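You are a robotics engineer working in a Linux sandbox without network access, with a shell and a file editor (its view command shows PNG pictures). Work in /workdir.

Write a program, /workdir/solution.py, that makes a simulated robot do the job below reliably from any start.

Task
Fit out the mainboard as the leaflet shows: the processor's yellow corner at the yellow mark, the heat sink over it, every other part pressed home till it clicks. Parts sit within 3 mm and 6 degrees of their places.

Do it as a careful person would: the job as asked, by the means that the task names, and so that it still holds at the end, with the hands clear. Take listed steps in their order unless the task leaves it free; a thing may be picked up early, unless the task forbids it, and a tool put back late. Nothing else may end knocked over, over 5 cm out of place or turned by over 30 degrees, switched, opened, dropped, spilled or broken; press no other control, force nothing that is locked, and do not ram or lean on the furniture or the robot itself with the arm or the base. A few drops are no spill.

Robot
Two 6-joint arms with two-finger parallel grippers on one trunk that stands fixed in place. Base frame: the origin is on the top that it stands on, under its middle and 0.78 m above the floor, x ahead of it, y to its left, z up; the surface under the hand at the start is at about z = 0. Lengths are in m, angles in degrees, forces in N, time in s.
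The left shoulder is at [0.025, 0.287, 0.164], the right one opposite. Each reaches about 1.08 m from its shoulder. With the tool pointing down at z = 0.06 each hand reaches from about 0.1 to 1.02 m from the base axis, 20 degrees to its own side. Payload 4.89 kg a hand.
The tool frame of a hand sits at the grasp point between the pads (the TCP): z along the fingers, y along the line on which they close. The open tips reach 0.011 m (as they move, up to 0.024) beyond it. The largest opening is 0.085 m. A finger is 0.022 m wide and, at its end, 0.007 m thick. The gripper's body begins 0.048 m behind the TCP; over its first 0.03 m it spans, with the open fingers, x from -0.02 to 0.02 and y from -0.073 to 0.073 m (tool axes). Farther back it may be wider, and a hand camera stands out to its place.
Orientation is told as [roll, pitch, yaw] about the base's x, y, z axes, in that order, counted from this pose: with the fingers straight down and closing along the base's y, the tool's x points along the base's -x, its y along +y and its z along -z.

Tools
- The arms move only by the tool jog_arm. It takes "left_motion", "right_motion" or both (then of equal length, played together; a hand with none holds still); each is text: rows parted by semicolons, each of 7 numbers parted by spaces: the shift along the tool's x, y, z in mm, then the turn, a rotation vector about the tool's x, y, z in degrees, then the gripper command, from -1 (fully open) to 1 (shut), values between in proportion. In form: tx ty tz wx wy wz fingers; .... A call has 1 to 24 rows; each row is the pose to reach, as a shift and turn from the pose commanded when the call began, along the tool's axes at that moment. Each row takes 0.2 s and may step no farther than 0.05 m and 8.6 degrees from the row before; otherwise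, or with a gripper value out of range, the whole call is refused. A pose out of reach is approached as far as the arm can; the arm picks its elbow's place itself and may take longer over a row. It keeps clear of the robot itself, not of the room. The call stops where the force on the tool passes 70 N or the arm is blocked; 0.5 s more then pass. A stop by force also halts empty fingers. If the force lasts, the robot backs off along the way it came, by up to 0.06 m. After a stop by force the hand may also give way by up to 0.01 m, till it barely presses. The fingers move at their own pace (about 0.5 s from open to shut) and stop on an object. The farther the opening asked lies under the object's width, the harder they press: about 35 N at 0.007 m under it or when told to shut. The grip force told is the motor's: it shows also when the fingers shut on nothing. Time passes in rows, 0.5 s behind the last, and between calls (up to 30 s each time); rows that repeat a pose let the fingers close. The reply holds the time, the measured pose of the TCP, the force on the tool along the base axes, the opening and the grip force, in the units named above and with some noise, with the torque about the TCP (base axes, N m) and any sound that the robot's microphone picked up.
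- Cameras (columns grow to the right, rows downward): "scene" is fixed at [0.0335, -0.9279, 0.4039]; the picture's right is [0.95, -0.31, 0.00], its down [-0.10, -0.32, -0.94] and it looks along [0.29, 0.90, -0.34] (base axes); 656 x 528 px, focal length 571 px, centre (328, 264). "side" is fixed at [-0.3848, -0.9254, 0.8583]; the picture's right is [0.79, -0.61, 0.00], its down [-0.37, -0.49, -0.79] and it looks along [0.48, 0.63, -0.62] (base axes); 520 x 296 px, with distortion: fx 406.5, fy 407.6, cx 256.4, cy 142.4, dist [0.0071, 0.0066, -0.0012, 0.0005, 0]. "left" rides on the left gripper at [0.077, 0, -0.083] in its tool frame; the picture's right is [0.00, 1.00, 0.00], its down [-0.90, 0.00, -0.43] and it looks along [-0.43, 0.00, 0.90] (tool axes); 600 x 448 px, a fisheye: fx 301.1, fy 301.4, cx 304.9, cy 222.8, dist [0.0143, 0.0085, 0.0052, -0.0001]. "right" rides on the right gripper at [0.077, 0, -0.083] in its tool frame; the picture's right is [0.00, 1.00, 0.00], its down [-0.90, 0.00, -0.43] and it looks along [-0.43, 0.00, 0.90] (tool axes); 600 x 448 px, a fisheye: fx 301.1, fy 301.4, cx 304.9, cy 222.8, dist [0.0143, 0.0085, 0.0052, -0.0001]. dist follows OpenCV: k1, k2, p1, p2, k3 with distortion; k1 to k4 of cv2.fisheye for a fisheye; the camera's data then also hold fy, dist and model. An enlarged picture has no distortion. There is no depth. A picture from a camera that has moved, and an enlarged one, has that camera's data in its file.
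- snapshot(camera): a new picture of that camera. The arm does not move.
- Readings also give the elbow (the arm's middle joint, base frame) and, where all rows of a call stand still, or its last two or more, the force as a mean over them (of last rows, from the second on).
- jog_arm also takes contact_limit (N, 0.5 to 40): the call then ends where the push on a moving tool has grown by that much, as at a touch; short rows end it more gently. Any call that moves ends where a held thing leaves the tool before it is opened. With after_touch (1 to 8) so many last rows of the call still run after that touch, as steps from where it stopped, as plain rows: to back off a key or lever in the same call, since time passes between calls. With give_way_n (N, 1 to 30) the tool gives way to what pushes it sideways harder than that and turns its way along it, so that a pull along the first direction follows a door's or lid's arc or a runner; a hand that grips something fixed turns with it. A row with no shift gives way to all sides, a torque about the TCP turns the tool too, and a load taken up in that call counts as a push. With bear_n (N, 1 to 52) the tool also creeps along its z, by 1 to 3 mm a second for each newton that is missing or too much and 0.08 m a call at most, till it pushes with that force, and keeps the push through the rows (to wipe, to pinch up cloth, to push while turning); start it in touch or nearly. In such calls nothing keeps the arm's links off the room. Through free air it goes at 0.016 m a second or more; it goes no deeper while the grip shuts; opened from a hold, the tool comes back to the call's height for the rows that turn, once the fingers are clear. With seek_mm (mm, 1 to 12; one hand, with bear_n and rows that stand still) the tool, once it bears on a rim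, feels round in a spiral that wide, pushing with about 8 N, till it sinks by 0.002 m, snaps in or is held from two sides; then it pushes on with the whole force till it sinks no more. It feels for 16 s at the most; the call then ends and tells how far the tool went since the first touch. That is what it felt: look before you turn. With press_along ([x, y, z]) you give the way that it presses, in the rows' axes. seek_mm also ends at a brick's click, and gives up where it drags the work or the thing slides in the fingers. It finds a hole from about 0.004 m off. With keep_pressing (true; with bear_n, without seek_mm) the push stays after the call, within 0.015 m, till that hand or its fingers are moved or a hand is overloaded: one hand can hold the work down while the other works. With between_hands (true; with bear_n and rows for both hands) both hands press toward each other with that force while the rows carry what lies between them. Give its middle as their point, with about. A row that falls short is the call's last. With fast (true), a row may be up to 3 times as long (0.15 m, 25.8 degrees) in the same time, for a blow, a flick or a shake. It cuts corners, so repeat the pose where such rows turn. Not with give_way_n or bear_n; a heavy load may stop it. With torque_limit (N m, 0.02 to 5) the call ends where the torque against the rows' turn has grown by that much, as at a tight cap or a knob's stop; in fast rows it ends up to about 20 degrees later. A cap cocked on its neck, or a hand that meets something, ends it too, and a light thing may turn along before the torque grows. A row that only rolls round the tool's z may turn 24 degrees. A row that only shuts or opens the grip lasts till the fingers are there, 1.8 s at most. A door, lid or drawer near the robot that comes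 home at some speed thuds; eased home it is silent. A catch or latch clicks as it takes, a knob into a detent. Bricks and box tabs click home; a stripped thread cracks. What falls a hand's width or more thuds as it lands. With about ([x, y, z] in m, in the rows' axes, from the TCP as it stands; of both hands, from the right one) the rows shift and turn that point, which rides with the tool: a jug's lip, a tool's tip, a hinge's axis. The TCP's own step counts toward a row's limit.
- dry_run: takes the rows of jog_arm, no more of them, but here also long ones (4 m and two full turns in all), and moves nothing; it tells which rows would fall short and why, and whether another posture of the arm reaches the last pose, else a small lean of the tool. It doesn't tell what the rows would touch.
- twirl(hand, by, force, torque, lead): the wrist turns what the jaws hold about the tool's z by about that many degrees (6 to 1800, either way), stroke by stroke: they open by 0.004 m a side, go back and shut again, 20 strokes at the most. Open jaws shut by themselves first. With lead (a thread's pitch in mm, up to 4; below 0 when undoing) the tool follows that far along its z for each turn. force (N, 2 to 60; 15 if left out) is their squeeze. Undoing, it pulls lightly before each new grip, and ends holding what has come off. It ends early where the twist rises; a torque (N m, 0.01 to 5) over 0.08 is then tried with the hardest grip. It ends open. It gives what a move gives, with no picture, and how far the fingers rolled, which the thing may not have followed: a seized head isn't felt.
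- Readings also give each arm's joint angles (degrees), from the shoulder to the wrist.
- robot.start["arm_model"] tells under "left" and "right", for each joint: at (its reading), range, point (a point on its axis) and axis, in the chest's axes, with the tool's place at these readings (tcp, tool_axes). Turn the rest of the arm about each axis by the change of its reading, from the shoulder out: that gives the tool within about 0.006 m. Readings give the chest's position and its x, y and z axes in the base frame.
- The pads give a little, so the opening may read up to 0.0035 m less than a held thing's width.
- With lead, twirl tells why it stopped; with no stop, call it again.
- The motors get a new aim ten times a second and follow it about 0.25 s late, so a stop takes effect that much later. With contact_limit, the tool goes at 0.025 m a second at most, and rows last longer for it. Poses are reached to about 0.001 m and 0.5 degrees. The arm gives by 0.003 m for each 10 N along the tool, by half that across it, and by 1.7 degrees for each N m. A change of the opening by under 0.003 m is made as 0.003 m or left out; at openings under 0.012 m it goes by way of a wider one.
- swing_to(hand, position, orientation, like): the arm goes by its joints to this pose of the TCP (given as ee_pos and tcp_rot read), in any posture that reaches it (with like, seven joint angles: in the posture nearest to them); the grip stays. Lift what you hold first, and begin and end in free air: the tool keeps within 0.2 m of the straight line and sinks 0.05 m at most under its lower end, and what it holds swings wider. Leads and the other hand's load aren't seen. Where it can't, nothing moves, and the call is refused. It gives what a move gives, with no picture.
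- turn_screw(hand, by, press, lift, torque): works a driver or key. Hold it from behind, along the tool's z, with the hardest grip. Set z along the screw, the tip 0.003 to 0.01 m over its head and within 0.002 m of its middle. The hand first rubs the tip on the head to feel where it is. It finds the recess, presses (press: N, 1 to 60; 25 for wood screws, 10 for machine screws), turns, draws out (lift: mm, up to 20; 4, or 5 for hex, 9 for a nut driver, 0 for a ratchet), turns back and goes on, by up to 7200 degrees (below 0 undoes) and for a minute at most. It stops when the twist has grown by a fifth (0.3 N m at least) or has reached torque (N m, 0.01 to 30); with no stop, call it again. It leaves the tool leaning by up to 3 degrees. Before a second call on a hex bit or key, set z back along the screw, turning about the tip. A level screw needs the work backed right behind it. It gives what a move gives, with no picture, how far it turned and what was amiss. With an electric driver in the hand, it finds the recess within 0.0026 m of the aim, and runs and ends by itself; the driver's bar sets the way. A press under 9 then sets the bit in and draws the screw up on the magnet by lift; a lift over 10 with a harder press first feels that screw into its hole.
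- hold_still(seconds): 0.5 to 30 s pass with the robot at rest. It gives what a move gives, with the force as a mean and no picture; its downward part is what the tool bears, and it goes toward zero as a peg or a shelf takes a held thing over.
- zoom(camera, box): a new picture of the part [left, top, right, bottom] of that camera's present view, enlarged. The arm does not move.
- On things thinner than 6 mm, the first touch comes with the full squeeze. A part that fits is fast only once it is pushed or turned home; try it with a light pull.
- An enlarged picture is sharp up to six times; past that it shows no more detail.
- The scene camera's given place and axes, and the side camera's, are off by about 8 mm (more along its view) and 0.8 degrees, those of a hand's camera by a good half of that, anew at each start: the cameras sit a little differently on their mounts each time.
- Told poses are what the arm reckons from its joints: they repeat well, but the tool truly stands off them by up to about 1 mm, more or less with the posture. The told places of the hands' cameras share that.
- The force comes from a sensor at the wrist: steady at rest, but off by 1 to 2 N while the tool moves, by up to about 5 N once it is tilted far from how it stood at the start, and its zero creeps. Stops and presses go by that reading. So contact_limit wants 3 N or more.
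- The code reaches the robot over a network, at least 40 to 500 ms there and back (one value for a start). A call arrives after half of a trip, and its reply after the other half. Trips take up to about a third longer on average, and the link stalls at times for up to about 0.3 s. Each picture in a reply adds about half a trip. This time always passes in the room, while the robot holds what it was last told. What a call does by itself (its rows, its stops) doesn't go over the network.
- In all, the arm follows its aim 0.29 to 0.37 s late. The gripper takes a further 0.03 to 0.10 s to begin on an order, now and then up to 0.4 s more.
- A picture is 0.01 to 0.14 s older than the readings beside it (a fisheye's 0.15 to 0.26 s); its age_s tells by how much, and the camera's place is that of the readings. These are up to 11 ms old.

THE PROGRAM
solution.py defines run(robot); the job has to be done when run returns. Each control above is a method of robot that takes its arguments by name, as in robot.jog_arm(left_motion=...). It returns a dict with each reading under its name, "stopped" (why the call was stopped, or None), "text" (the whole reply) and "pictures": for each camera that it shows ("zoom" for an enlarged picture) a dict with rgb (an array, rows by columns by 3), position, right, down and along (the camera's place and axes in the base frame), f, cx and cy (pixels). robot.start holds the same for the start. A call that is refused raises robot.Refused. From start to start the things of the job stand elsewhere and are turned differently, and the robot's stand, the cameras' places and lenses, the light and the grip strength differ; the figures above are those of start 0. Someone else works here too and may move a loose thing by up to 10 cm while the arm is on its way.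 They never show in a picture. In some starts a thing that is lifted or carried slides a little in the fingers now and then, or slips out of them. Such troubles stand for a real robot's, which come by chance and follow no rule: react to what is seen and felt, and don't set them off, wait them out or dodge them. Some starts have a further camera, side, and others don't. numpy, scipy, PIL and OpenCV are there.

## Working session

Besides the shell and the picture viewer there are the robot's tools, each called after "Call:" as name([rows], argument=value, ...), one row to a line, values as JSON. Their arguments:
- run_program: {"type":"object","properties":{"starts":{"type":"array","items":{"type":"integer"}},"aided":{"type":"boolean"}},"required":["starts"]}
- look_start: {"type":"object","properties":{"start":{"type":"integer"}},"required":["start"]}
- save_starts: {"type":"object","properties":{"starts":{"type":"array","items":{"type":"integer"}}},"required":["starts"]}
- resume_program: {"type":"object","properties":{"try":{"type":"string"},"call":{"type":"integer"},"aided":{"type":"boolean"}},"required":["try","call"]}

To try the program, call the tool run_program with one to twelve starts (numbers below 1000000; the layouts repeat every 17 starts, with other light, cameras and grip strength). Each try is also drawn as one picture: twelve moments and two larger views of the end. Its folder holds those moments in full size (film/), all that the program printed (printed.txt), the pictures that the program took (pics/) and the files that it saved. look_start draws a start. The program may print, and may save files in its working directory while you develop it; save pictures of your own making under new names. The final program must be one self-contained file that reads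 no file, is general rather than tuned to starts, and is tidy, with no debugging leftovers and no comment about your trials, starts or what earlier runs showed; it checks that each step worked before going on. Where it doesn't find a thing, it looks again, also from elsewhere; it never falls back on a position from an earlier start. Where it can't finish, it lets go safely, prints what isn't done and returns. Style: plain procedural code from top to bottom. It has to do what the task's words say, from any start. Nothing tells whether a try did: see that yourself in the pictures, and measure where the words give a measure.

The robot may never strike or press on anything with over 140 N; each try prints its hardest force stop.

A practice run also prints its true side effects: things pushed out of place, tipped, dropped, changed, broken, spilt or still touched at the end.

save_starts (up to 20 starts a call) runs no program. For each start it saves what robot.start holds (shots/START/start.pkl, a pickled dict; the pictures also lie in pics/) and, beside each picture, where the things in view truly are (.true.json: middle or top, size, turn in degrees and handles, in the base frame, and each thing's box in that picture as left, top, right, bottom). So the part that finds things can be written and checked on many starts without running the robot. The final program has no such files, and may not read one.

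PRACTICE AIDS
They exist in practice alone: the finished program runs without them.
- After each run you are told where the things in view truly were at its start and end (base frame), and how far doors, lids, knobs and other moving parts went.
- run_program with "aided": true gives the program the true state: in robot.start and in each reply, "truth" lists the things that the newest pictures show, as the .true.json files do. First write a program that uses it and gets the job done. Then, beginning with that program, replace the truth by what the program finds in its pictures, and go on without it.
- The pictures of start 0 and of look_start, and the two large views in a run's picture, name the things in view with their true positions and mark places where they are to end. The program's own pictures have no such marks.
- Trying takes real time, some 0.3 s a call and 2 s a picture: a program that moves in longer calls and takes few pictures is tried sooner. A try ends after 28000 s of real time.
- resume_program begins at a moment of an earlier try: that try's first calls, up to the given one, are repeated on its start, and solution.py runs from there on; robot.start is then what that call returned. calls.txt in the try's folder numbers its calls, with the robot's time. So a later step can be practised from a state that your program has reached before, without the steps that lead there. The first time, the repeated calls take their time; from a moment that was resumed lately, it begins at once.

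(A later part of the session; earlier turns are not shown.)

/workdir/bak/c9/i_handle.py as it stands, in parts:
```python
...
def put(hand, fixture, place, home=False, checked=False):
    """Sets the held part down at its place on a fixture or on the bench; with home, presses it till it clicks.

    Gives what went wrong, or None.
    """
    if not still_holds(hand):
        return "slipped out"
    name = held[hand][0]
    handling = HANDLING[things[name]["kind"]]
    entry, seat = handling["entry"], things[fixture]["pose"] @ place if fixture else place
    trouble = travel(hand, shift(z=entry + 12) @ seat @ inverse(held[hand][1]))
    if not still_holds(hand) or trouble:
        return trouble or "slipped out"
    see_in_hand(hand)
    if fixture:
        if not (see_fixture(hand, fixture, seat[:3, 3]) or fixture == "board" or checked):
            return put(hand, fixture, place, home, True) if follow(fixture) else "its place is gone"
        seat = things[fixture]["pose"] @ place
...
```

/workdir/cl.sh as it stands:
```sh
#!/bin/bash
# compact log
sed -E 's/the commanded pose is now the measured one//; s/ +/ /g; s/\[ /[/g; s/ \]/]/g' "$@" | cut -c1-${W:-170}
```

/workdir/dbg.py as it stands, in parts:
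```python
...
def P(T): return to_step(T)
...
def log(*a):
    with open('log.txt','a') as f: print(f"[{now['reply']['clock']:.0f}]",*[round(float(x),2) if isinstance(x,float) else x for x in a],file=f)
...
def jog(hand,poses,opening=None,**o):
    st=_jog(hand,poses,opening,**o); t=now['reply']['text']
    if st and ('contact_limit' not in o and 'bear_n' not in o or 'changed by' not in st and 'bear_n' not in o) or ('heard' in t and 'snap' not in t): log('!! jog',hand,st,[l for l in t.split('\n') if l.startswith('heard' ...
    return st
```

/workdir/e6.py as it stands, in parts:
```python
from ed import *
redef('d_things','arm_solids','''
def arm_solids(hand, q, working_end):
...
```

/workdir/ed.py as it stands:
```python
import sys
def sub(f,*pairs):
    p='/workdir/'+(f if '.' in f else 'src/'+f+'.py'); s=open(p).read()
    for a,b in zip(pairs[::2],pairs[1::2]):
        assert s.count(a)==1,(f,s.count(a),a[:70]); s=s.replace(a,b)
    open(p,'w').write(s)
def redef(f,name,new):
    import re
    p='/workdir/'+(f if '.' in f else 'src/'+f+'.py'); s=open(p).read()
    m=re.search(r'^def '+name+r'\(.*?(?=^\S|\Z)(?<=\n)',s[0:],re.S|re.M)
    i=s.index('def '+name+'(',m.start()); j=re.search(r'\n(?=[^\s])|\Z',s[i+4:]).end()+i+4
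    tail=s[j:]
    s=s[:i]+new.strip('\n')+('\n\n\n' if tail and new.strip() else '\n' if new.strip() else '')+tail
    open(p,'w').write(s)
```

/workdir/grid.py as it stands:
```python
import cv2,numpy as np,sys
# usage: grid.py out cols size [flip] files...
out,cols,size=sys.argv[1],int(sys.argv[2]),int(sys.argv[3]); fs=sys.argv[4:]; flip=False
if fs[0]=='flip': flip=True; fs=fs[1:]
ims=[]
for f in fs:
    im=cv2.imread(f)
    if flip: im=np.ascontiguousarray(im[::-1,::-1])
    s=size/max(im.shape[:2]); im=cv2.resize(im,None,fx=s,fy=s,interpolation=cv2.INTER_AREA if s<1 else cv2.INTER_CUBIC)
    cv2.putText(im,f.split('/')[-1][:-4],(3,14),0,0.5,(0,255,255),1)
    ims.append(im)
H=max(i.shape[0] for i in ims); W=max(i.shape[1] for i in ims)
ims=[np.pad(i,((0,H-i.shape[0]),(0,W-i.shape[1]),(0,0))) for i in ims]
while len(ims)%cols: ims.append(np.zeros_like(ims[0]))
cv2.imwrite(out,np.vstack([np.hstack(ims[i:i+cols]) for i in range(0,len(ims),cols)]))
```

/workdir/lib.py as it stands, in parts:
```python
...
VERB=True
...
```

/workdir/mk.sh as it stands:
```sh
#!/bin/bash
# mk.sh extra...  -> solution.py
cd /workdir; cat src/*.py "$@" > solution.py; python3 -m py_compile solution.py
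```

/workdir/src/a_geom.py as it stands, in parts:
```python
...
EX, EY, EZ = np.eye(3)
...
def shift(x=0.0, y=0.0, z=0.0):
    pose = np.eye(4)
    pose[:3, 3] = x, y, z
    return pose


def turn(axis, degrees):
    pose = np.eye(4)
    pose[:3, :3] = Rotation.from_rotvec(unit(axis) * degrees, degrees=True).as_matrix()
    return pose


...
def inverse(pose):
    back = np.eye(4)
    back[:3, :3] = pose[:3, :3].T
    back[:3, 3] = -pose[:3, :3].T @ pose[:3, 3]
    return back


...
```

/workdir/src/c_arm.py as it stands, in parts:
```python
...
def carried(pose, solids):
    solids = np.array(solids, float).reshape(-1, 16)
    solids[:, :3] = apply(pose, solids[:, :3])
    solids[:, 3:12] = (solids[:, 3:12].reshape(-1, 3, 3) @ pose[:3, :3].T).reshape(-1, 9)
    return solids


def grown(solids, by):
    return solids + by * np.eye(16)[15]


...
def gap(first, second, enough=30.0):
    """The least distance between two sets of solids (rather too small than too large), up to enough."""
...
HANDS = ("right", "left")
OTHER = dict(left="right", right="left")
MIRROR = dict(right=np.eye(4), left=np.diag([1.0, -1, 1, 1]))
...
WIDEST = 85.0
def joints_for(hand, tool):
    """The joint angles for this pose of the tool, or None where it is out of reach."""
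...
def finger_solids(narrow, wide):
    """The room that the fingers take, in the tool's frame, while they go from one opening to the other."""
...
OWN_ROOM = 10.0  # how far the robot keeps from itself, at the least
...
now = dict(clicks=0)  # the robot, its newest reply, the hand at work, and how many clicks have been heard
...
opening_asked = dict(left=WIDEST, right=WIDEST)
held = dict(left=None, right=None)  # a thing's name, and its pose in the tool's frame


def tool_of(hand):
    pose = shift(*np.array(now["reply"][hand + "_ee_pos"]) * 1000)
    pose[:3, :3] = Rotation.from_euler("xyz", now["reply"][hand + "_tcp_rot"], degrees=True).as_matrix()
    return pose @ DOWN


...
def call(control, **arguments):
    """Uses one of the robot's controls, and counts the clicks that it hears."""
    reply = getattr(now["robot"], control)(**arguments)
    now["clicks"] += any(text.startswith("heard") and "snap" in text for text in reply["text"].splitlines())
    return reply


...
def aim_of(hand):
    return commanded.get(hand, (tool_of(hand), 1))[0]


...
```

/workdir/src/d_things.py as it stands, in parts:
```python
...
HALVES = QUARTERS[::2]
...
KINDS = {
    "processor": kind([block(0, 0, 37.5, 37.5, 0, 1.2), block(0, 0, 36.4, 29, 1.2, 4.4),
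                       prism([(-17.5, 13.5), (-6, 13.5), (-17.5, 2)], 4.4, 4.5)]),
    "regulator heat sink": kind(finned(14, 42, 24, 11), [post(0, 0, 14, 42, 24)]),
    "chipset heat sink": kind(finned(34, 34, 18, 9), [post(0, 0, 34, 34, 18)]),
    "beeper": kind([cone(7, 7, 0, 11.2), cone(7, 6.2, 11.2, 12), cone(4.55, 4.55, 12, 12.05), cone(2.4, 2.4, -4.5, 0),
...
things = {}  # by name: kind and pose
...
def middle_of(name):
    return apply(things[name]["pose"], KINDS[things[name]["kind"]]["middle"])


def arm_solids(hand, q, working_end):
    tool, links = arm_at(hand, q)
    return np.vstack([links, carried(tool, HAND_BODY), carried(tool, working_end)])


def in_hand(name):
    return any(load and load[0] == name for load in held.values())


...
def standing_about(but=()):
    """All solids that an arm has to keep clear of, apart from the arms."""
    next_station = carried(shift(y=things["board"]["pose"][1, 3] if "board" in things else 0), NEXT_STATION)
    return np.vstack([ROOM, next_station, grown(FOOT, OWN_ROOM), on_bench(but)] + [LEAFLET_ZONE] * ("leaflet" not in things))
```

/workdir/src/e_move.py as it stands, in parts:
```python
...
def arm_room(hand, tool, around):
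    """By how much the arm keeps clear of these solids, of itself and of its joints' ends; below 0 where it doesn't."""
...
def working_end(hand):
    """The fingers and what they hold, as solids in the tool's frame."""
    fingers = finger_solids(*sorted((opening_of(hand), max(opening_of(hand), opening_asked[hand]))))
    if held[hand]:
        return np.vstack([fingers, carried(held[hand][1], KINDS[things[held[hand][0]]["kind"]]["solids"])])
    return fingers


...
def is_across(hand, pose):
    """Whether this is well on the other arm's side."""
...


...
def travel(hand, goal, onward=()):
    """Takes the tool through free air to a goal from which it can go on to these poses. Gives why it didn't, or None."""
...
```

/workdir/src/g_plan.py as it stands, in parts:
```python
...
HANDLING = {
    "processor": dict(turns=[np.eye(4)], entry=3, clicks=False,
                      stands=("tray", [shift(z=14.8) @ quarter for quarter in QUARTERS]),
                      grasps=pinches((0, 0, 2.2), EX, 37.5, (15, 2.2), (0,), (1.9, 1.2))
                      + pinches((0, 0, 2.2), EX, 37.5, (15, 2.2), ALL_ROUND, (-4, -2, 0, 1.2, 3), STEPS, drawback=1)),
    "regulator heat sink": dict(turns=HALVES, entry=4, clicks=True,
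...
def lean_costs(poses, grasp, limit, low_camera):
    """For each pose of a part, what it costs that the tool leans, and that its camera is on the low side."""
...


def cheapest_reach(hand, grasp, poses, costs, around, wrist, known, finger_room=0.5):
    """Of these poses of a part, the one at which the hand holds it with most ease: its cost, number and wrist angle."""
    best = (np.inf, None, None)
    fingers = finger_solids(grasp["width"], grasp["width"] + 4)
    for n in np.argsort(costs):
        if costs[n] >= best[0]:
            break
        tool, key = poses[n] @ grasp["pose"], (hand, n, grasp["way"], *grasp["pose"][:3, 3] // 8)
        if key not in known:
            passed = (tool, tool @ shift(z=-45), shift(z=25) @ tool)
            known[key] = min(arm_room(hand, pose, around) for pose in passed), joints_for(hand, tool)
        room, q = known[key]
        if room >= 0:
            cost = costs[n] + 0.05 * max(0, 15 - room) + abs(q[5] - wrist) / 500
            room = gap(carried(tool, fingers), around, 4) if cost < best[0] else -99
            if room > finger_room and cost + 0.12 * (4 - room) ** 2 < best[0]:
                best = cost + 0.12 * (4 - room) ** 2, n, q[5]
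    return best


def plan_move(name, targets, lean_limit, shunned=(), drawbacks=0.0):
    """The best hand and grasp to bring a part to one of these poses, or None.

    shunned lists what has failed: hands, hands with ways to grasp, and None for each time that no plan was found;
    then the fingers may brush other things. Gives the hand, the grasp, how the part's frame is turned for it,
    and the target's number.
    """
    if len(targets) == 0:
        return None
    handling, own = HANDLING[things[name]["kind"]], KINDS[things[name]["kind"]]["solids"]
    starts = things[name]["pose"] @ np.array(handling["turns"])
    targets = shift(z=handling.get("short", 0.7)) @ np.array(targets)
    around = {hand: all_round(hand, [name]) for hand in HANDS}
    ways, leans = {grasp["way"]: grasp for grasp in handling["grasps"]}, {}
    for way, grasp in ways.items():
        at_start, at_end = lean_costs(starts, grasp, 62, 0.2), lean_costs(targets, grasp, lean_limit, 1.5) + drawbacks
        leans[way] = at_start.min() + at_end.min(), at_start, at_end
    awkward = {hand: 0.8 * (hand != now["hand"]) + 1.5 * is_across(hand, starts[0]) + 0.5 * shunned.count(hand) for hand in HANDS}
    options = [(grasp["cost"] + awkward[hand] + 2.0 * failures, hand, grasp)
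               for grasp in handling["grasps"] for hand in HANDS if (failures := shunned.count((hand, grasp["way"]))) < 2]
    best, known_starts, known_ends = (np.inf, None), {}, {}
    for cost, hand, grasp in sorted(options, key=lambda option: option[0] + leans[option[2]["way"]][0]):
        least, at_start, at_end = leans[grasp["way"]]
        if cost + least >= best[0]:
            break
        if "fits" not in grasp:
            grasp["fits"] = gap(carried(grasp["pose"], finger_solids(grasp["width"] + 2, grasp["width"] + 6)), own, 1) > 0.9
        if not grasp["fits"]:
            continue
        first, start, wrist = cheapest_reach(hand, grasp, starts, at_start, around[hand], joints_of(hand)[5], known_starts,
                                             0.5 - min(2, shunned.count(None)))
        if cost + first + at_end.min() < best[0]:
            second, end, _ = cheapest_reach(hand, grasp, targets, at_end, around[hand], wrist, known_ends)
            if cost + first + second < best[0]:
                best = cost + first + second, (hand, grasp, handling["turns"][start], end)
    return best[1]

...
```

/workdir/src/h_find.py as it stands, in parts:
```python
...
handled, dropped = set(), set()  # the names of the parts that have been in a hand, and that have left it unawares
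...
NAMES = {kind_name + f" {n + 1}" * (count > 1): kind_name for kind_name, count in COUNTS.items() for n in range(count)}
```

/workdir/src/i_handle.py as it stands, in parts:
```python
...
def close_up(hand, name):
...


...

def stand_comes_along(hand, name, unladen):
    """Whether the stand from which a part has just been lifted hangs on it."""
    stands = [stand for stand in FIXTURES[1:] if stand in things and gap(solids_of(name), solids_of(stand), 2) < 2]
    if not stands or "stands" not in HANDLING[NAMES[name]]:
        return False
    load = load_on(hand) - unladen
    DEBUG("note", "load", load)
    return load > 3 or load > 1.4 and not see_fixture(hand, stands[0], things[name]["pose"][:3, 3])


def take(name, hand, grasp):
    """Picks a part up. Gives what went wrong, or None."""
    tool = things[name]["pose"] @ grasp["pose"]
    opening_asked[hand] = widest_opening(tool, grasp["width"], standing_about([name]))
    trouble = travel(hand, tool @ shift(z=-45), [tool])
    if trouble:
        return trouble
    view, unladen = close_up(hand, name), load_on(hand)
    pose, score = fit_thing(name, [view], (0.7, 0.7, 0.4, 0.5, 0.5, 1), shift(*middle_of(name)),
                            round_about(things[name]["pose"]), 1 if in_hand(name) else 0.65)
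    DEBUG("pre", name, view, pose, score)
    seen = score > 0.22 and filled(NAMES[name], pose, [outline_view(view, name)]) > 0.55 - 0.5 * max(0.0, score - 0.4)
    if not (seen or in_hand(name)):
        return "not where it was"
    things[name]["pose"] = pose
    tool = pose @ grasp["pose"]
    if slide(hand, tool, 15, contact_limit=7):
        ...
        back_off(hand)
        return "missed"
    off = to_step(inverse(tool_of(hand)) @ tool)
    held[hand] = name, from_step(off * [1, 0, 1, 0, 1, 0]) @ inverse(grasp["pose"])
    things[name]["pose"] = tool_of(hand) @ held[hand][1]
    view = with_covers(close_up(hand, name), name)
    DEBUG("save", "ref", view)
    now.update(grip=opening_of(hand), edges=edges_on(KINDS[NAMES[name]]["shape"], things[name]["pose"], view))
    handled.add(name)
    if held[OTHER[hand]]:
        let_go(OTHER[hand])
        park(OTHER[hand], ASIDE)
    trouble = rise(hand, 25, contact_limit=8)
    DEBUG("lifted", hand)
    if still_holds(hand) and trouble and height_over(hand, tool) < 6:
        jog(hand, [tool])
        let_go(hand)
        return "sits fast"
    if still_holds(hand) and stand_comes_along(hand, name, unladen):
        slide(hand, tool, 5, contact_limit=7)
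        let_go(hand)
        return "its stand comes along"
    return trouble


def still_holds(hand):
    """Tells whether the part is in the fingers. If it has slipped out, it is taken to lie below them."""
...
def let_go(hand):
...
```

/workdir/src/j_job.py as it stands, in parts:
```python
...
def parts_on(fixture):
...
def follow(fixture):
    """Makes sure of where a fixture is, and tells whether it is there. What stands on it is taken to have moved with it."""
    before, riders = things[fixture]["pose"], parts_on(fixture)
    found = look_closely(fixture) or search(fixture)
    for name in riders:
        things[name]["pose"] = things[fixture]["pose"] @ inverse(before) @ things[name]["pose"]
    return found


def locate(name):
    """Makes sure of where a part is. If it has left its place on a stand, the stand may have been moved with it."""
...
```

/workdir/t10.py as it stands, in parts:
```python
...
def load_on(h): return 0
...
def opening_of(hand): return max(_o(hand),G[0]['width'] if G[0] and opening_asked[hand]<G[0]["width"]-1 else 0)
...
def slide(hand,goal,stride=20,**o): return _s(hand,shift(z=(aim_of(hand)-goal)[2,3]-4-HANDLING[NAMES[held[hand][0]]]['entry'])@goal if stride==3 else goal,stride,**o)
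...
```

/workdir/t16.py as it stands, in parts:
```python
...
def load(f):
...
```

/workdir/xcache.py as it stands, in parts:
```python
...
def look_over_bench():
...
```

View /workdir/v/t.png

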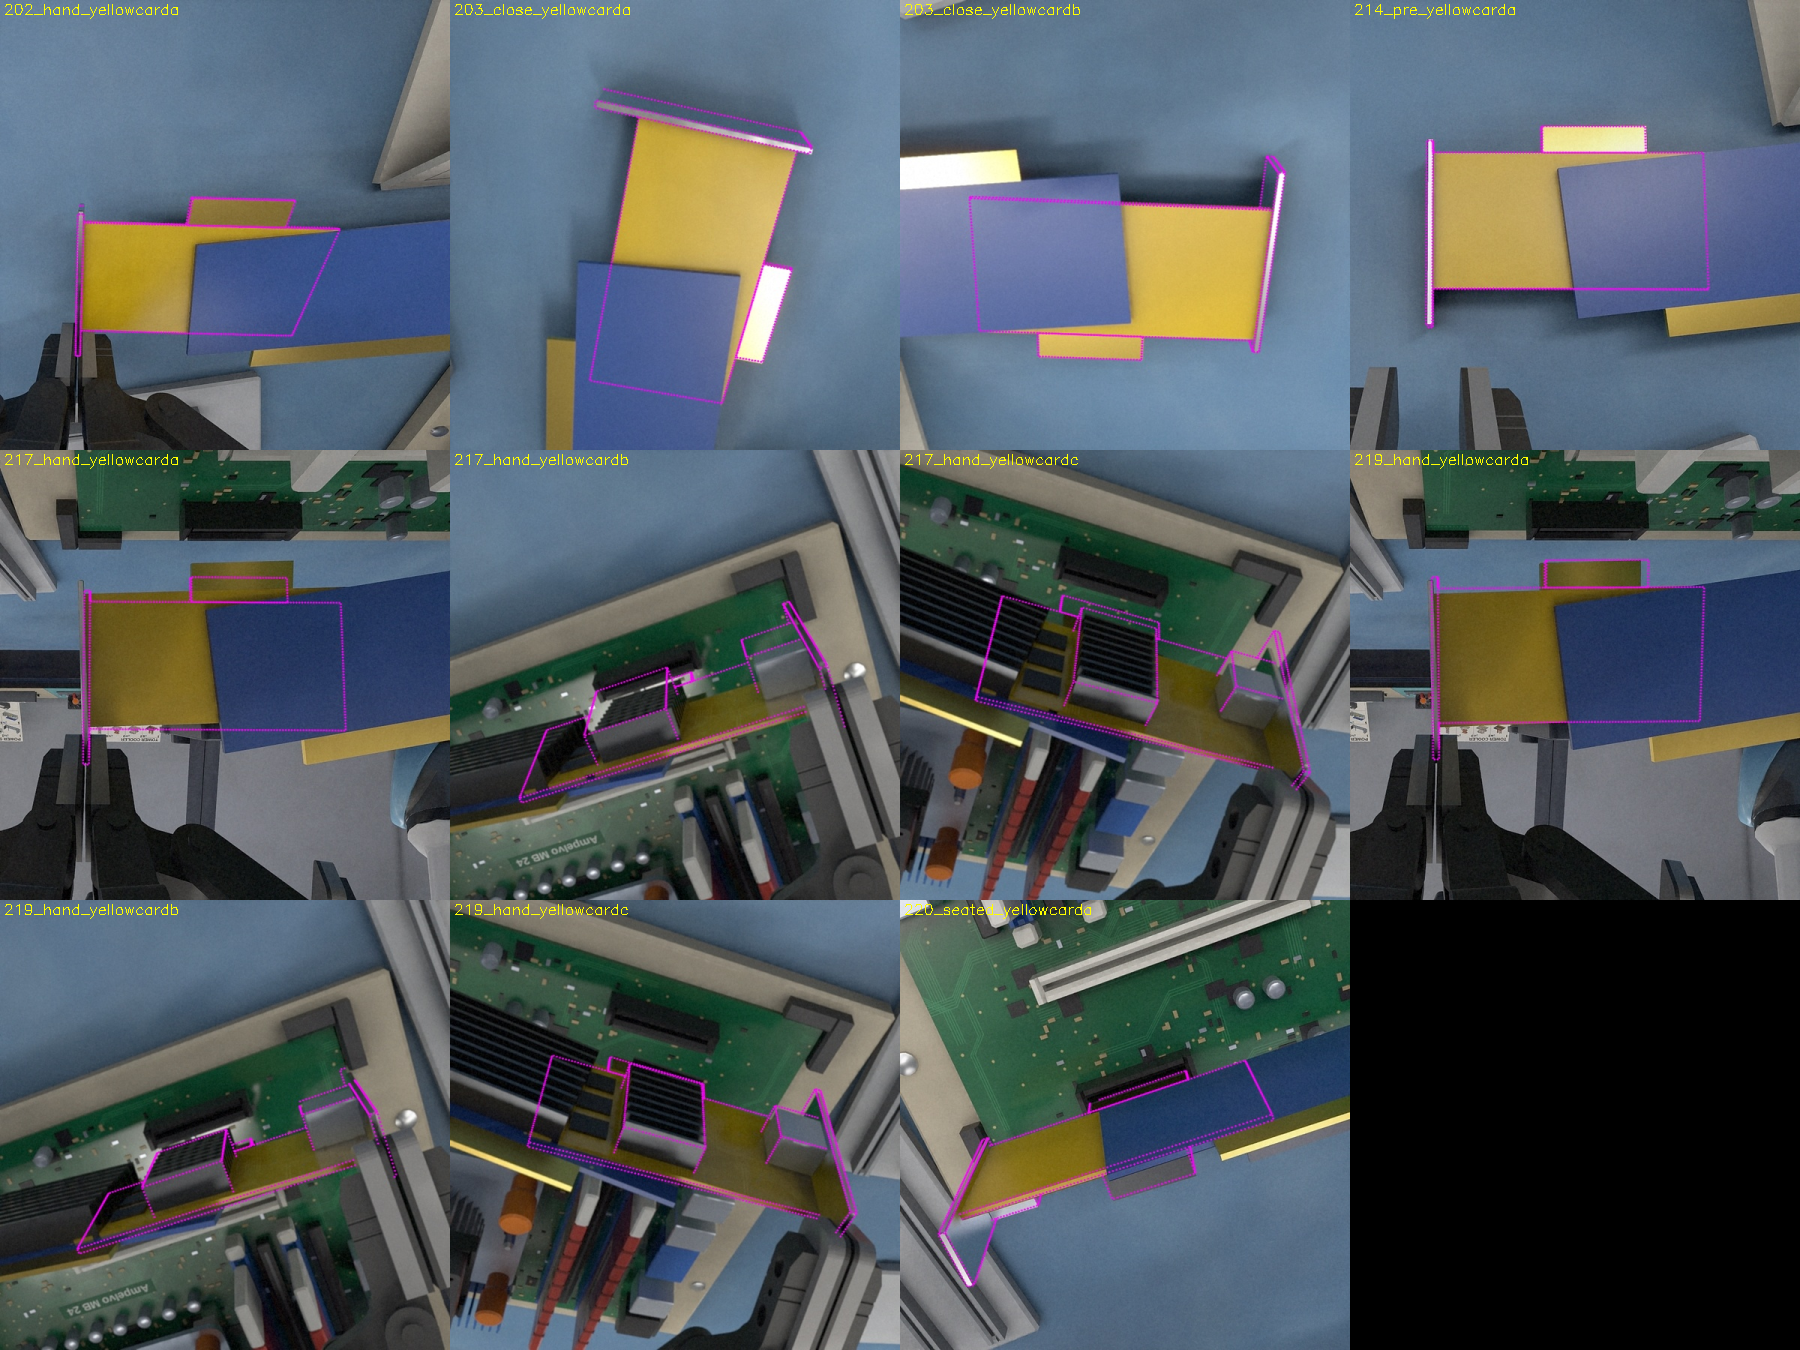

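```bash
cd /workdir; cat > q13.py <<'EOF'
exec(open('lib.py').read()); exec(open('mock.py').read()); VERB=False
things.update(pickle.load(open('runs/025_start26/state00.pk','rb'))['things'])
for n in ('yellow card','blue card','holder','rack','board'): print(n,P(things[n]['pose']).round(0),middle_of(n).round(0),'y',things[n]['pose'][:3,1],'x',things[n]['pose'][:3,0])
print(P(inverse(things['yellow card']['pose'])@things['blue card']['pose']))
around=standing_about(['yellow card','blue card'])
def opts(hand,name):
    out={}
    for g in sorted(HANDLING[name]['grasps'],key=lambda g:g['cost']):
        if g['way'] in out or gap(carried(g["pose"], finger_solids(g["width"] + 2, g["width"] + 6)), KINDS[name]['solids'], 1) < 0.9: continue
        T=things[name]['pose'][None]
        c=cheapest_reach(hand,g,T,lean_costs(T,g,62,0),standing_about([name]),0,{})[0]
        if c<np.inf: out[g['way']]=(c+g['cost'],g)
    return out
for hands in (HANDS,HANDS[::-1]):
    A,B=opts(hands[0],'yellow card'),opts(hands[1],'blue card'); print(hands,len(A),len(B),sorted(A),sorted(B))
    res=[]
    for a in A:
        for b in B:
            S=[arm_solids(h,joints_for(h,things[n]['pose']@g['pose']),finger_solids(g['width'],g['width']+10)) for h,n,g in ((hands[0],'yellow card',A[a][1]),(hands[1],'blue card',B[b][1]))]
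            res.append((round(gap(*S,60)),round(A[a][0]+B[b][0],1),a,b))
    print([r for r in sorted(res,key=lambda r:r[1]) if r[0]>25][:6]); print([r for r in sorted(res,key=lambda r:-r[0]) if r[2][0]==2 and r[3][0]==2][:4])
EOF
python3 q13.py
```

```text
yellow card [315. 417.  15.  75. -66.  75.] [309. 383.   9.] y [-0.99 -0.13 -0.  ] x [-0. -0.  1.]
blue card [387. 363.  19. -58. -77. -58.] [384. 399.  12.] y [0.97 0.26 0.01] x [-0.01  0.01  1.  ]
holder [401. 332.   0.  -0.  -0.  15.] [401. 332.   8.] y [-0.27  0.96 -0.  ] x [0.96 0.27 0.  ]
rack [ 237.  212.   -0.    0.   -0. -173.] [237. 212.   8.] y [ 0.12 -0.99  0.  ] x [-0.99 -0.12 -0.  ]
board [395.   0.   0.  -0.   0.   0.] [360.   8.  16.] y [-0.  1. -0.] x [ 1.  0. -0.]
[   4.14  -65.2    62.57 -172.02   -0.93    1.05]
('right', 'left') 12 17 [(1, 60, 0), (1, 60, 1), (1, 70, 0), (1, 70, 1), (1, 80, 0), (1, 80, 1), (1, 90, 0), (1, 90, 1), (1, 100, 0), (1, 100, 1), (1, 110, 0), (1, 110, 1)] [(1, 30, 1), (1, 40, 1), (1, 50, 0), (1, 50, 1), (1, 60, 0), (1, 60, 1), (1, 70, 0), (1, 70, 1), (1, 80, 0), (1, 80, 1), (1, 90, 0), (1, 90, 1), (1, 100, 0), (1, 100, 1), (1, 110, 0), (1, 110, 1), (2, 0, 0)]
[(32, np.float64(10.4), (1, 70, 0), (1, 90, 0)), (32, np.float64(10.4), (1, 70, 0), (1, 90, 1)), (32, np.float64(10.6), (1, 70, 1), (1, 90, 1)), (36, np.float64(10.7), (1, 70, 0), (1, 100, 0)), (36, np.float64(10.7), (1, 70, 0), (1, 100, 1)), (32, np.float64(10.7), (1, 70, 1), (1, 90, 0))]
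[]
('left', 'right') 2 4 [(1, 60, 0), (1, 60, 1)] [(1, 110, 0), (1, 110, 1), (2, 0, 0), (2, 0, 1)]
[(30, np.float64(12.3), (1, 60, 1), (1, 110, 1)), (30, np.float64(12.5), (1, 60, 0), (1, 110, 1)), (30, np.float64(12.5), (1, 60, 1), (1, 110, 0)), (30, np.float64(12.7), (1, 60, 0), (1, 110, 0))]
[]
```

```bash
cd /workdir; cat > /tmp/e2.py <<'EOF'
import sys; sys.path.insert(0,'/workdir')
from ed import *
sub('i_handle','''def take(name, hand, grasp):
    """Picks a part up. Gives what went wrong, or None."""
''','''def grip(name, hand, grasp):
    """Shuts the fingers on a part. Gives what went wrong, or None."""
''','''    view, unladen = close_up(hand, name), load_on(hand)
''','''    view, now["unladen"] = close_up(hand, name), load_on(hand)
''','''    handled.add(name)
    if held[OTHER[hand]]:
''','''    handled.add(name)
    return None


def take(name, hand, grasp):
    """Picks a part up, or takes it over from the other hand. Gives what went wrong, or None."""
    trouble, tool = grip(name, hand, grasp), aim_of(hand)
    if trouble:
        return trouble
    if held[OTHER[hand]]:
''','stand_comes_along(hand, name, unladen):\n        slide','stand_comes_along(hand, name):\n        slide',
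'def stand_comes_along(hand, name, unladen):','def stand_comes_along(hand, name):','load_on(hand) - unladen','load_on(hand) - now["unladen"]')
sub('g_plan','''        if "fits" not in grasp:
            grasp["fits"] = gap(carried(grasp["pose"], finger_solids(grasp["width"] + 2, grasp["width"] + 6)), own, 1) > 0.9
        if not grasp["fits"]:
''','''        if not fits(name, grasp):
''','''    handling, own = HANDLING[things[name]["kind"]], KINDS[things[name]["kind"]]["solids"]
    starts =''','''    handling = HANDLING[things[name]["kind"]]
    starts =''','''def cheapest_reach(''','''def fits(name, grasp):
    """Whether the fingers keep clear of the rest of the part in this grasp."""
    if "fits" not in grasp:
        fingers = carried(grasp["pose"], finger_solids(grasp["width"] + 2, grasp["width"] + 6))
        grasp["fits"] = gap(fingers, KINDS[NAMES[name]]["solids"], 1) > 0.9
    return grasp["fits"]


def cheapest_reach(''')
open('/workdir/src/g_plan.py','a').write('''

def holds_on(name, hand):
    """For each way to grasp a part where it lies, the best grasp of this hand: its cost, itself, and the arm's solids."""
    pose, around, known, found = things[name]["pose"][None], standing_about([name]), {}, {}
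    for grasp in sorted(HANDLING[NAMES[name]]["grasps"], key=lambda grasp: grasp["cost"]):
        if grasp["way"] not in found and lean_costs(pose, grasp, 62, 0) < np.inf and fits(name, grasp):
            cost = grasp["cost"] + cheapest_reach(hand, grasp, pose, lean_costs(pose, grasp, 62, 0), around, 0, known)[0]
            if cost < np.inf:
                fingers = finger_solids(grasp["width"], grasp["width"] + 14)
                found[grasp["way"]] = cost, grasp, arm_solids(hand, joints_for(hand, pose[0] @ grasp["pose"]), fingers)
    return list(found.values())


def plan_two_grips(names):
    """The hands and the grasps by which two parts can be held at the same time, or None."""
    plans = [(first[0] + second[0] - 0.05 * room, hands, (first[1], second[1])) for hands in (HANDS, HANDS[::-1])
             for first, second in product(*map(holds_on, names, hands)) if (room := gap(first[2], second[2], 60)) > 25]
    return min(plans, key=lambda plan: plan[0])[1:] if plans else None
''')
EOF
python3 /tmp/e2.py; head -22 src/a_geom.py; grep -n "outline_view" -A8 src/h_find.py | head -40
```

```text
"""Fits out the mainboard as its leaflet shows.

Lengths are in mm, angles in degrees, poses are 4 x 4 matrices in the base frame.
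"""
from functools import cache

import cv2
import numpy as np
from scipy.optimize import least_squares
from scipy.spatial import ConvexHull, cKDTree
from scipy.spatial.transform import Rotation

# ---------------------------------------------------------------- poses

EX, EY, EZ = np.eye(3)


def unit(v):
    v = np.asarray(v, float)
    return v / (np.linalg.norm(v, axis=-1, keepdims=True) + 1e-12)


122:def outline_view(view, name):
123-    """The view with only the outline of what has this thing's tints."""
124-    tints = unexplained(view, name)
125-    slit = 2 * int(1.6 * view["f"] / view["pose"][2, 3]) + 1
126-    marked = np.isin(tints, LOOKS[things[name]["kind"]]["tints"]).astype(np.float32)
127-    marked = cv2.morphologyEx(marked, cv2.MORPH_CLOSE, cv2.getStructuringElement(cv2.MORPH_ELLIPSE, (slit, slit)))
128-    marked[tints == 0] = np.nan
129-    return dict(view, outline=marked, edges=4 * cv2.GaussianBlur(marked, (7, 7), 1.5)[..., None])
130-
--
286:    outlines = [outline_view(view, name) for view in views]
287-    tried = [(0.0, UPRIGHT)]
288-    for pose in [] if fallen else usual_poses(kind_name):
289-        for start in [pose] + round_about(pose) * bool(before):
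290-            score, fit = try_pose(name, start, views, outlines)
291-            tried.append((1.3 * score, fit))
292-    sure = max(score for score, _ in tried) > 0.9
293-    for rough in (True, False) if before else ():
294-        tried.append(try_pose(name, before["pose"], views, outlines, not loose, rough))
```

```bash
cd /workdir; sed -i 's/^from functools import cache$/from functools import cache\nfrom itertools import product/' src/a_geom.py; cat > x3.py <<'EOF'

def both(tag):
    r=now['reply']; log(tag,*[(h,tool_of(h)[:3,3].round(1),'F',r[h+'_wrist_force'],'T',r[h+'_wrist_torque'],'w %.1f'%opening_of(h)) for h in HANDS],r['stopped'],[l for l in r['text'].split('\n') if l.startswith('heard')])
def shot(tag,hand):
    cv2.imwrite(tag+'.jpg',close_up(hand,'yellow card')['rgb'][:,:,::-1])
def run(robot):
    now.update(robot=robot, reply=robot.start, hand=None)
    look_over_bench(); names=('yellow card','blue card')
    for n in names: locate(n)
    hands,grasps=plan_two_grips(names); log(hands,[g['way'] for g in grasps])
    for a in zip(names,hands,grasps):
        t=grip(*a); log('grip',t)
        if t: return
    h=hands[1]; way=things[names[1]]['pose'][:3,1]; both('gripped'); shot('a',hands[0]); start=aim_of(h)
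    for lim in (20,40):
        st=slide(h,shift(*55*way)@start,3,contact_limit=lim); both('pull%d'%lim); now['reply']=call('hold_still',seconds=2); both('still'); shot('b%d'%lim,hands[0])
        if not st: break
    if st:
        side=np.cross(way,EZ)
        for k in range(3):
            rows=[shift(*s*side)@aim_of(h) for s in (0,0,3,6,3,0,-3,-6,-3,0,3,6,3,0,-3,-6,-3,0)]
            jog(h,rows,bear_n=50,press_along=[float(n) for n in way@tool_of(h)[:3,:3]]); both('bear'); log(now['reply']['text'][:300]); shot('c%d'%k,hands[0])
            if np.linalg.norm((tool_of(h)-start)[:3,3])>45: break
    for h in hands:
        if still_holds(h): let_go(h)
    for n in names: locate(n)
EOF
./mk.sh dbg.py xcache.py x3.py; python3 -c "import solution"
```

```text
(no output)
```

Call:
run_program(starts=[9], aided=true)

```text
start 9: the program ran to its end; ended at 58 s after 67 calls; force stops 0; side effects: mb network is still touched; picture: runs/026_start9/film.png
truly, at the start (base frame, m): processor middle [0.28, -0.243, 0.017], turned -87.0 degrees; round heat sink middle [0.485, -0.233, 0.018], turned -1.0 degrees; chipset heat sink middle [0.297, -0.359, 0.017], turned 173.0 degrees; regulator heat sink middle [0.376, -0.148, 0.013], turned 177.0 degrees; regulator heat sink middle [0.38, -0.255, 0.02], turned 0.0 degrees; coin cell middle [0.284, -0.301, 0.017], turned -87.0 degrees; beeper middle [0.471, -0.347, 0.007], turned 146.0 degrees; red memory stick middle [0.231, 0.252, 0.026], turned -83.0 degrees; red memory stick middle [0.234, 0.226, 0.026], turned -83.0 degrees; red memory stick middle [0.237, 0.199, 0.026], turned -83.0 degrees; red memory stick middle [0.241, 0.172, 0.026], turned -83.0 degrees; push pin middle [0.577, -0.406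, 0.007], turned 132.0 degrees; push pin middle [0.189, -0.116, 0.007], turned -61.0 degrees; push pin middle [0.254, -0.203, 0.01], turned 94.0 degrees; push pin middle [0.123, -0.259, 0.007], turned 146.0 degrees; processor fan middle [0.699, -0.243, 0.008], turned 107.0 degrees
truly, at the end (base frame, m): processor middle [0.28, -0.243, 0.017], turned -87.0 degrees; round heat sink middle [0.485, -0.233, 0.018], turned -1.0 degrees; chipset heat sink middle [0.297, -0.359, 0.017], turned 173.0 degrees; regulator heat sink middle [0.376, -0.148, 0.013], turned 177.0 degrees; regulator heat sink middle [0.38, -0.255, 0.02], turned 0.0 degrees; coin cell middle [0.284, -0.301, 0.017], turned -87.0 degrees; beeper middle [0.471, -0.347, 0.007], turned 146.0 degrees; red memory stick middle [0.231, 0.252, 0.026], turned -83.0 degrees; red memory stick middle [0.234, 0.226, 0.026], turned -83.0 degrees; red memory stick middle [0.237, 0.199, 0.026], turned -83.0 degrees; red memory stick middle [0.241, 0.172, 0.026], turned -83.0 degrees; push pin middle [0.577, -0.406, 0.007], turned 132.0 degrees; push pin middle [0.189, -0.116, 0.007], turned -61.0 degrees; push pin middle [0.254, -0.203, 0.01], turned 94.0 degrees; push pin middle [0.123, -0.259, 0.007], turned 146.0 degrees; processor fan middle [0.699, -0.243, 0.008], turned 107.0 degrees
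```

```bash
cd /workdir; ./cl.sh runs/026_start9/log.txt; python3 grid.py v/t.png 3 550 runs/026_start9/*pre*.jpg runs/026_start9/*close_blue*.jpg runs/026_start9/film/11*.png
```

```text
[15] 001_close_yellowcard 2 [1.05, 1.05, 1.05] at [308.7 383.3 9.9] up [0.12 -0.99 0.] x [-0.03 -0. 1.]
[22] 002_close_bluecard 2 [0.86, 0.86, 0.85] at [382.6 399. 12.6] up [-0.26 0.96 0.] x [-0. -0. 1.]
[22] ('right', 'left') [(1, 70, 0), (1, 100, 1)]
[41] 003_pre_yellowcard moved [-0.7 0.1 0.1 -0.1 -0. -0.1] score 0.65
[46] down [268.5 339.1 26.8] F [0. -0.7 1.] w 12.1 
[47] shut [268.4 339.1 26.8] F [-0.7 -0.7 0.1] w 2.0 
[47] grip None
[47] disagrees left [-379. 704. 480.] -> [446. 443. 75.] 31 hort: row 13, 14, 15, 16, 17, 18, 19, 20, 21, 22, 23, 24 (row 13: the arm would meet the other arm; short by 0
[47] disagrees left [-379. 704. 480.] -> [390. 226. 361.] 33 hort: row 12, 13, 14, 15, 16, 17, 18, 19, 20, 21, 22, 23, 24 (row 12: the arm would meet the other arm; short
[47] disagrees left [-379. 704. 480.] -> [442. 398. 361.] 28 hort: row 14, 15, 16, 17, 18, 19, 20, 21, 22, 23, 24 (row 14: the arm would meet the other arm; short by 0.02
[47] disagrees left [-379. 704. 480.] -> [438. 483. 361.] 20 hort: row 13, 14, 15, 16, 17, 18, 19, 20 (row 13: the arm would meet the other arm; short by 0.035 m and 5.0 
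[47] disagrees left [-379. 704. 480.] -> [277. 104. 361.] 37 hort: row 11, 12, 13, 14, 15, 16, 17, 18, 19, 20, 21, 22, 23, 24 (row 11: the arm would meet the other arm; s
[47] grip no way there
```

```bash
cd /workdir; cat > /tmp/e3.py <<'EOF'
import sys; sys.path.insert(0,'/workdir')
from ed import *
sub('d_things','''    return any(load and load[0] == name for load in held.values())''','''    return name in riders or any(load and load[0] == name for load in held.values())''')
sub('c_arm','''held = dict(left=None, right=None)  # a thing's name, and its pose in the tool's frame
''','''held = dict(left=None, right=None)  # a thing's name, and its pose in the tool's frame
riders = {}  # by name: the pose in the tool's frame of a thing that is stuck to the one held
''')
sub('e_move','''    if held[hand]:
        return np.vstack([fingers, carried(held[hand][1], KINDS[things[held[hand][0]]["kind"]]["solids"])])
    return fingers
''','''    loads = [held[hand], *riders.items()] if held[hand] else []
    return np.vstack([fingers] + [carried(pose, KINDS[things[name]["kind"]]["solids"]) for name, pose in loads])
''')
sub('j_job','''    before, riders = things[fixture]["pose"], parts_on(fixture)''','''    before, parts = things[fixture]["pose"], parts_on(fixture)''','for name in riders:','for name in parts:')
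redef('g_plan','holds_on','''
def holds_on(name, hand, pose, around):
    """For each way to grasp a part in this pose, the best grasp of this hand with its cost; the cheapest first."""
    known, found = {}, {}
    for grasp in sorted(HANDLING[NAMES[name]]["grasps"], key=lambda grasp: grasp["cost"]):
        lean = lean_costs(pose[None], grasp, 62, 0)
        if grasp["way"] not in found and lean < np.inf and fits(name, grasp):
            cost = grasp["cost"] + cheapest_reach(hand, grasp, pose[None], lean, around, 0, known)[0]
            found.update({grasp["way"]: (cost, grasp)} if cost < np.inf else {})
    return sorted(found.values(), key=lambda hold: hold[0])
''')
redef('g_plan','plan_two_grips','''
def plan_parting(name, other):
    """A hand and a grasp by which to hold out a card with another stuck to it, its pose then, and a grasp of the other."""
    pose, stuck = things[name]["pose"], inverse(things[name]["pose"]) @ things[other]["pose"]
    around = standing_about([name, other])
    for hand in sorted(HANDS, key=lambda hand: is_across(hand, pose)):
        for _, grasp in holds_on(name, hand, pose, standing_about([name])):
            for half in HALVES:
                meeting = shift(330, 0, 150) @ half @ turn(EY, -90 * np.sign(pose[2, 0])) @ shift(*-stuck[:3, 3] / 2)
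                tool = meeting @ grasp["pose"]
                if (MIRROR[hand] @ tool)[1, 3] < -50 and arm_room(hand, tool, around) > 15:
                    arm = grown(arm_solids(hand, joints_for(hand, tool), finger_solids(WIDEST, WIDEST)), 3 * OWN_ROOM)
                    in_the_way = np.vstack([around, arm, carried(meeting, KINDS[NAMES[name]]["solids"])])
                    for _, offer in holds_on(other, OTHER[hand], meeting @ stuck, in_the_way):
                        return hand, grasp, meeting, offer
    return None
''')
sub('a_geom','from itertools import product\n','')
s=open('/workdir/x3.py').read()
i=s.index("    hands,grasps=plan_two"); j=s.index("    for lim in")
s=s[:i]+'''    hand,grasp,meeting,offer=plan_parting('blue card','yellow card'); log(hand,grasp['way'],offer['way'],P(meeting))
    riders['yellow card']=inverse(things['blue card']['pose']@grasp['pose'])@things['yellow card']['pose']
    t=take('blue card',hand,grasp) or travel(hand,meeting@grasp['pose']); log('held out',t)
    things['yellow card']['pose']=tool_of(hand)@riders.pop('yellow card'); riders['yellow card']=shift(z=-100)@shift(z=-600)
    h=OTHER[hand]; hands=(hand,h); t=grip('yellow card',h,offer); riders.clear(); log('grip',t)
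    if t: return
    way=things['yellow card']['pose'][:3,1]; both('gripped'); shot('a',hands[0]); start=aim_of(h)
'''+s[j:]
s=s.replace('''        if still_holds(h): let_go(h)
    for n in names: locate(n)''','''        pass''')
open('/workdir/x3.py','w').write(s)
EOF
python3 /tmp/e3.py; cat > q13.py <<'EOF'
exec(open('lib.py').read()); exec(open('mock.py').read()); VERB=False
things.update(pickle.load(open('runs/025_start26/state00.pk','rb'))['things'])
for a,b in (('blue card','yellow card'),('yellow card','blue card')):
    t=time.time(); p=plan_parting(a,b); print(p and (p[0],p[1]['way'],P(p[2]),(p[2]@p[1]['pose'])[:3,3],p[2][2,0],p[3]['way']),time.time()-t)
EOF
python3 q13.py
```

```text
('left', (1, 90, 1), array([365.53,  27.96, 151.34,   0.  , -90.  ,   0.  ]), array([295.53, 107.26, 161.92]), np.float64(1.0000000000000002), (1, 90, 1)) 0.8432080745697021
('left', (1, 60, 1), array([361.28,  32.6 , 147.93,   0.  , -90.  ,   0.  ]), array([285.06,  86.6 , 159.82]), np.float64(1.0000000000000002), (1, 90, 1)) 0.6315302848815918
```

```bash
cd /workdir; python3 - <<'EOF'
from ed import *
sub('x3.py',"riders.pop('yellow card'); riders['yellow card']=shift(z=-100)@shift(z=-600)","riders['yellow card']")
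EOF
./mk.sh dbg.py xcache.py x3.py; python3 -c "import solution"
```

```text
(no output)
```

Call:
run_program(starts=[9], aided=true)

```text
start 9: the program ran to its end; ended at 83 s after 51 calls; force stops 0; side effects: mb video is still touched; mb network is still touched; picture: runs/027_start9/film.png
truly, at the start (base frame, m): processor middle [0.28, -0.243, 0.017], turned -87.0 degrees; round heat sink middle [0.485, -0.233, 0.018], turned -1.0 degrees; chipset heat sink middle [0.297, -0.359, 0.017], turned 173.0 degrees; regulator heat sink middle [0.376, -0.148, 0.013], turned 177.0 degrees; regulator heat sink middle [0.38, -0.255, 0.02], turned 0.0 degrees; coin cell middle [0.284, -0.301, 0.017], turned -87.0 degrees; beeper middle [0.471, -0.347, 0.007], turned 146.0 degrees; red memory stick middle [0.231, 0.252, 0.026], turned -83.0 degrees; red memory stick middle [0.234, 0.226, 0.026], turned -83.0 degrees; red memory stick middle [0.237, 0.199, 0.026], turned -83.0 degrees; red memory stick middle [0.241, 0.172, 0.026], turned -83.0 degrees; push pin middle [0.577, -0.406, 0.007], turned 132.0 degrees; push pin middle [0.189, -0.116, 0.007], turned -61.0 degrees; push pin middle [0.254, -0.203, 0.01], turned 94.0 degrees; push pin middle [0.123, -0.259, 0.007], turned 146.0 degrees; processor fan middle [0.699, -0.243, 0.008], turned 107.0 degrees
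truly, at the end (base frame, m): processor middle [0.28, -0.243, 0.017], turned -87.0 degrees; round heat sink middle [0.485, -0.233, 0.018], turned -1.0 degrees; chipset heat sink middle [0.297, -0.359, 0.017], turned 173.0 degrees; regulator heat sink middle [0.376, -0.148, 0.013], turned 177.0 degrees; regulator heat sink middle [0.38, -0.255, 0.02], turned 0.0 degrees; coin cell middle [0.284, -0.301, 0.017], turned -87.0 degrees; beeper middle [0.471, -0.347, 0.007], turned 146.0 degrees; red memory stick middle [0.231, 0.252, 0.026], turned -83.0 degrees; red memory stick middle [0.234, 0.226, 0.026], turned -83.0 degrees; red memory stick middle [0.237, 0.199, 0.026], turned -83.0 degrees; red memory stick middle [0.241, 0.172, 0.026], turned -83.0 degrees; push pin middle [0.577, -0.406, 0.007], turned 132.0 degrees; push pin middle [0.189, -0.116, 0.007], turned -61.0 degrees; push pin middle [0.254, -0.203, 0.01], turned 94.0 degrees; push pin middle [0.123, -0.259, 0.007], turned 146.0 degrees; processor fan middle [0.699, -0.243, 0.008], turned 107.0 degrees
```

```bash
cd /workdir; W=330 ./cl.sh runs/027_start9/log.txt; python3 grid.py v/t.png 4 450 runs/027_start9/*pre*.jpg runs/027_start9/[abc]*.jpg runs/027_start9/film/11*.png
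```

```text
[15] 001_close_yellowcard 2 [1.07, 1.07, 1.07] at [308.5 383. 9.7] up [0.12 -0.99 0.] x [-0.03 0. 1.]
[22] 002_close_bluecard 2 [0.9, 0.9, 0.85] at [382.8 398.7 12.6] up [-0.26 0.97 0.] x [-0. -0. 1.]
[22] left (1, 90, 1) (1, 90, 1) [365.28 27.89 151.37 0. -90. 0.]
[30] 003_pre_bluecard moved [-0.2 0.2 0. -0.2 0.2 0.1] score 0.67
[34] down [444.2 451.5 28.9] F [0. 0.1 0.5] w 16.3 
[36] shut [444. 451.4 28.8] F [-0.3 -0.1 0.2] w 2.0 
[38] lifted [444.1 451.5 53.6] F [0.2 0.2 -1.8] w 2.0 
[38] note load 2.0
[38] 005_seat_holder moved [0.4 0.4 -0.1 0. 0. 0.] score 0.29
[49] held out None
[53] 006_pre_yellowcard moved [-0.8 2.4 -0. 0.1 -0.1 -0.3] score 0.47
[57] down [351.5 -88.7 157.7] F [-0.3 -0.3 0.4] w 16.0 
[58] shut [352.7 -89.6 157.6] F [-0.2 -2.8 0.6] w 2.0 
[58] grip None
[58] gripped ('right', array([352.7, -89.6, 157.6]), 'F', [-0.2, -2.8, 0.6], 'T', [-0.14, -0.07, 0.09], 'w 2.0') ('left', array([294.8, 108.5, 161.4]), 'F', [0.0, 3.9, -1.7], 'T', [0.22, 0.11, 0.07], 'w 2.0') None []
[61] pull20 ('right', array([349.7, -96.3, 157.5]), 'F', [-0.6, 1.9, 1.4], 'T', [0.07, 0.02, -0.04], 'w 2.0') ('left', array([295.9, 103. , 161.8]), 'F', [0.4, -1.8, -2.4], 'T', [0.24, 0.05, -0.03], 'w 2.4') stopped in row 7 (right hand): the force on the tool changed by as much as was asked; the commanded pose now lies on the r
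[64] still ('right', array([350.9, -96.7, 158.1]), 'F', [-1.3, 3.3, 1.8], 'T', [0.07, 0.0, -0.02], 'w 2.0') ('left', array([296. , 102.6, 162.4]), 'F', [1.0, -3.1, -2.4], 'T', [0.22, 0.07, -0.03], 'w 2.4') None []
[66] pull40 ('right', array([346.8, -109.6, 159.5]), 'F', [0.0, 1.8, 1.5], 'T', [0.05, -0.03, -0.16], 'w 2.4') ('left', array([297.9, 92.2, 163.6]), 'F', [-0.7, -2.5, -2.4], 'T', [0.36, 0.02, -0.13], 'w 2.7') stopped in row 10 (right hand): the force on the tool changed by as much as was asked; the commanded pose now lies on the
[69] still ('right', array([346.6, -109.6, 159.4]), 'F', [0.9, 0.5, 1.1], 'T', [0.02, 0.0, -0.14], 'w 2.4') ('left', array([297.7, 92.2, 163.7]), 'F', [-0.9, -1.1, -2.4], 'T', [0.38, 0.1, -0.12], 'w 2.7') None []
[74] bear ('right', array([340.8, -126.3, 160.1]), 'F', [-5.2, 47.9, 3.0], 'T', [0.63, -0.01, -0.53], 'w 2.4') ('left', array([299. , 79.9, 165.7]), 'F', [4.4, -47.7, -4.3], 'T', [-0.22, 0.0, -0.53], 'w 2.7') None []
[74] clock: 73.7
left_ee_pos: [0.299, 0.0799, 0.1657]
left_tcp_rot: [3.3, 0.1, 177.8]
left_wrist_force: [4.4, -47.7, -4.3]
left_wrist_torque: [-0.22, 0.0, -0.53]
left_width: 0.0027
left_gripper_force: 33.0
left_joint angles: [34.4, -9.0, 0.0, 126.3, 119.1, 87.2, -147.8]
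left_elbow: [0.0011, 0.4519, 0.584
[78] bear ('right', array([340.4, -128.9, 160.4]), 'F', [-5.0, 48.6, 2.7], 'T', [0.71, 0.06, -0.51], 'w 2.4') ('left', array([299. , 79.6, 165.8]), 'F', [4.6, -48.8, -4.2], 'T', [-0.23, -0.01, -0.54], 'w 2.7') None []
[78] clock: 78.3
left_ee_pos: [0.299, 0.0796, 0.1658]
left_tcp_rot: [3.4, 0.2, 177.8]
left_wrist_force: [4.6, -48.8, -4.2]
left_wrist_torque: [-0.23, -0.01, -0.54]
left_width: 0.0027
left_gripper_force: 33.6
left_joint angles: [34.4, -9.1, 0.0, 126.4, 119.3, 87.2, -147.8]
left_elbow: [0.0011, 0.4519, 0.5
[83] bear ('right', array([340. , -130.7, 160.5]), 'F', [-4.7, 49.0, 2.9], 'T', [0.7, 0.12, -0.51], 'w 2.4') ('left', array([298.9, 79.5, 165.8]), 'F', [4.0, -48.3, -4.1], 'T', [-0.3, -0.08, -0.56], 'w 2.7') None []
[83] clock: 82.8
left_ee_pos: [0.2989, 0.0795, 0.1658]
left_tcp_rot: [3.5, 0.3, 177.7]
left_wrist_force: [4.0, -48.3, -4.1]
left_wrist_torque: [-0.3, -0.08, -0.56]
left_width: 0.0027
left_gripper_force: 33.4
left_joint angles: [34.4, -9.1, 0.0, 126.5, 119.4, 87.2, -147.8]
left_elbow: [0.0002, 0.4519, 0.5
```

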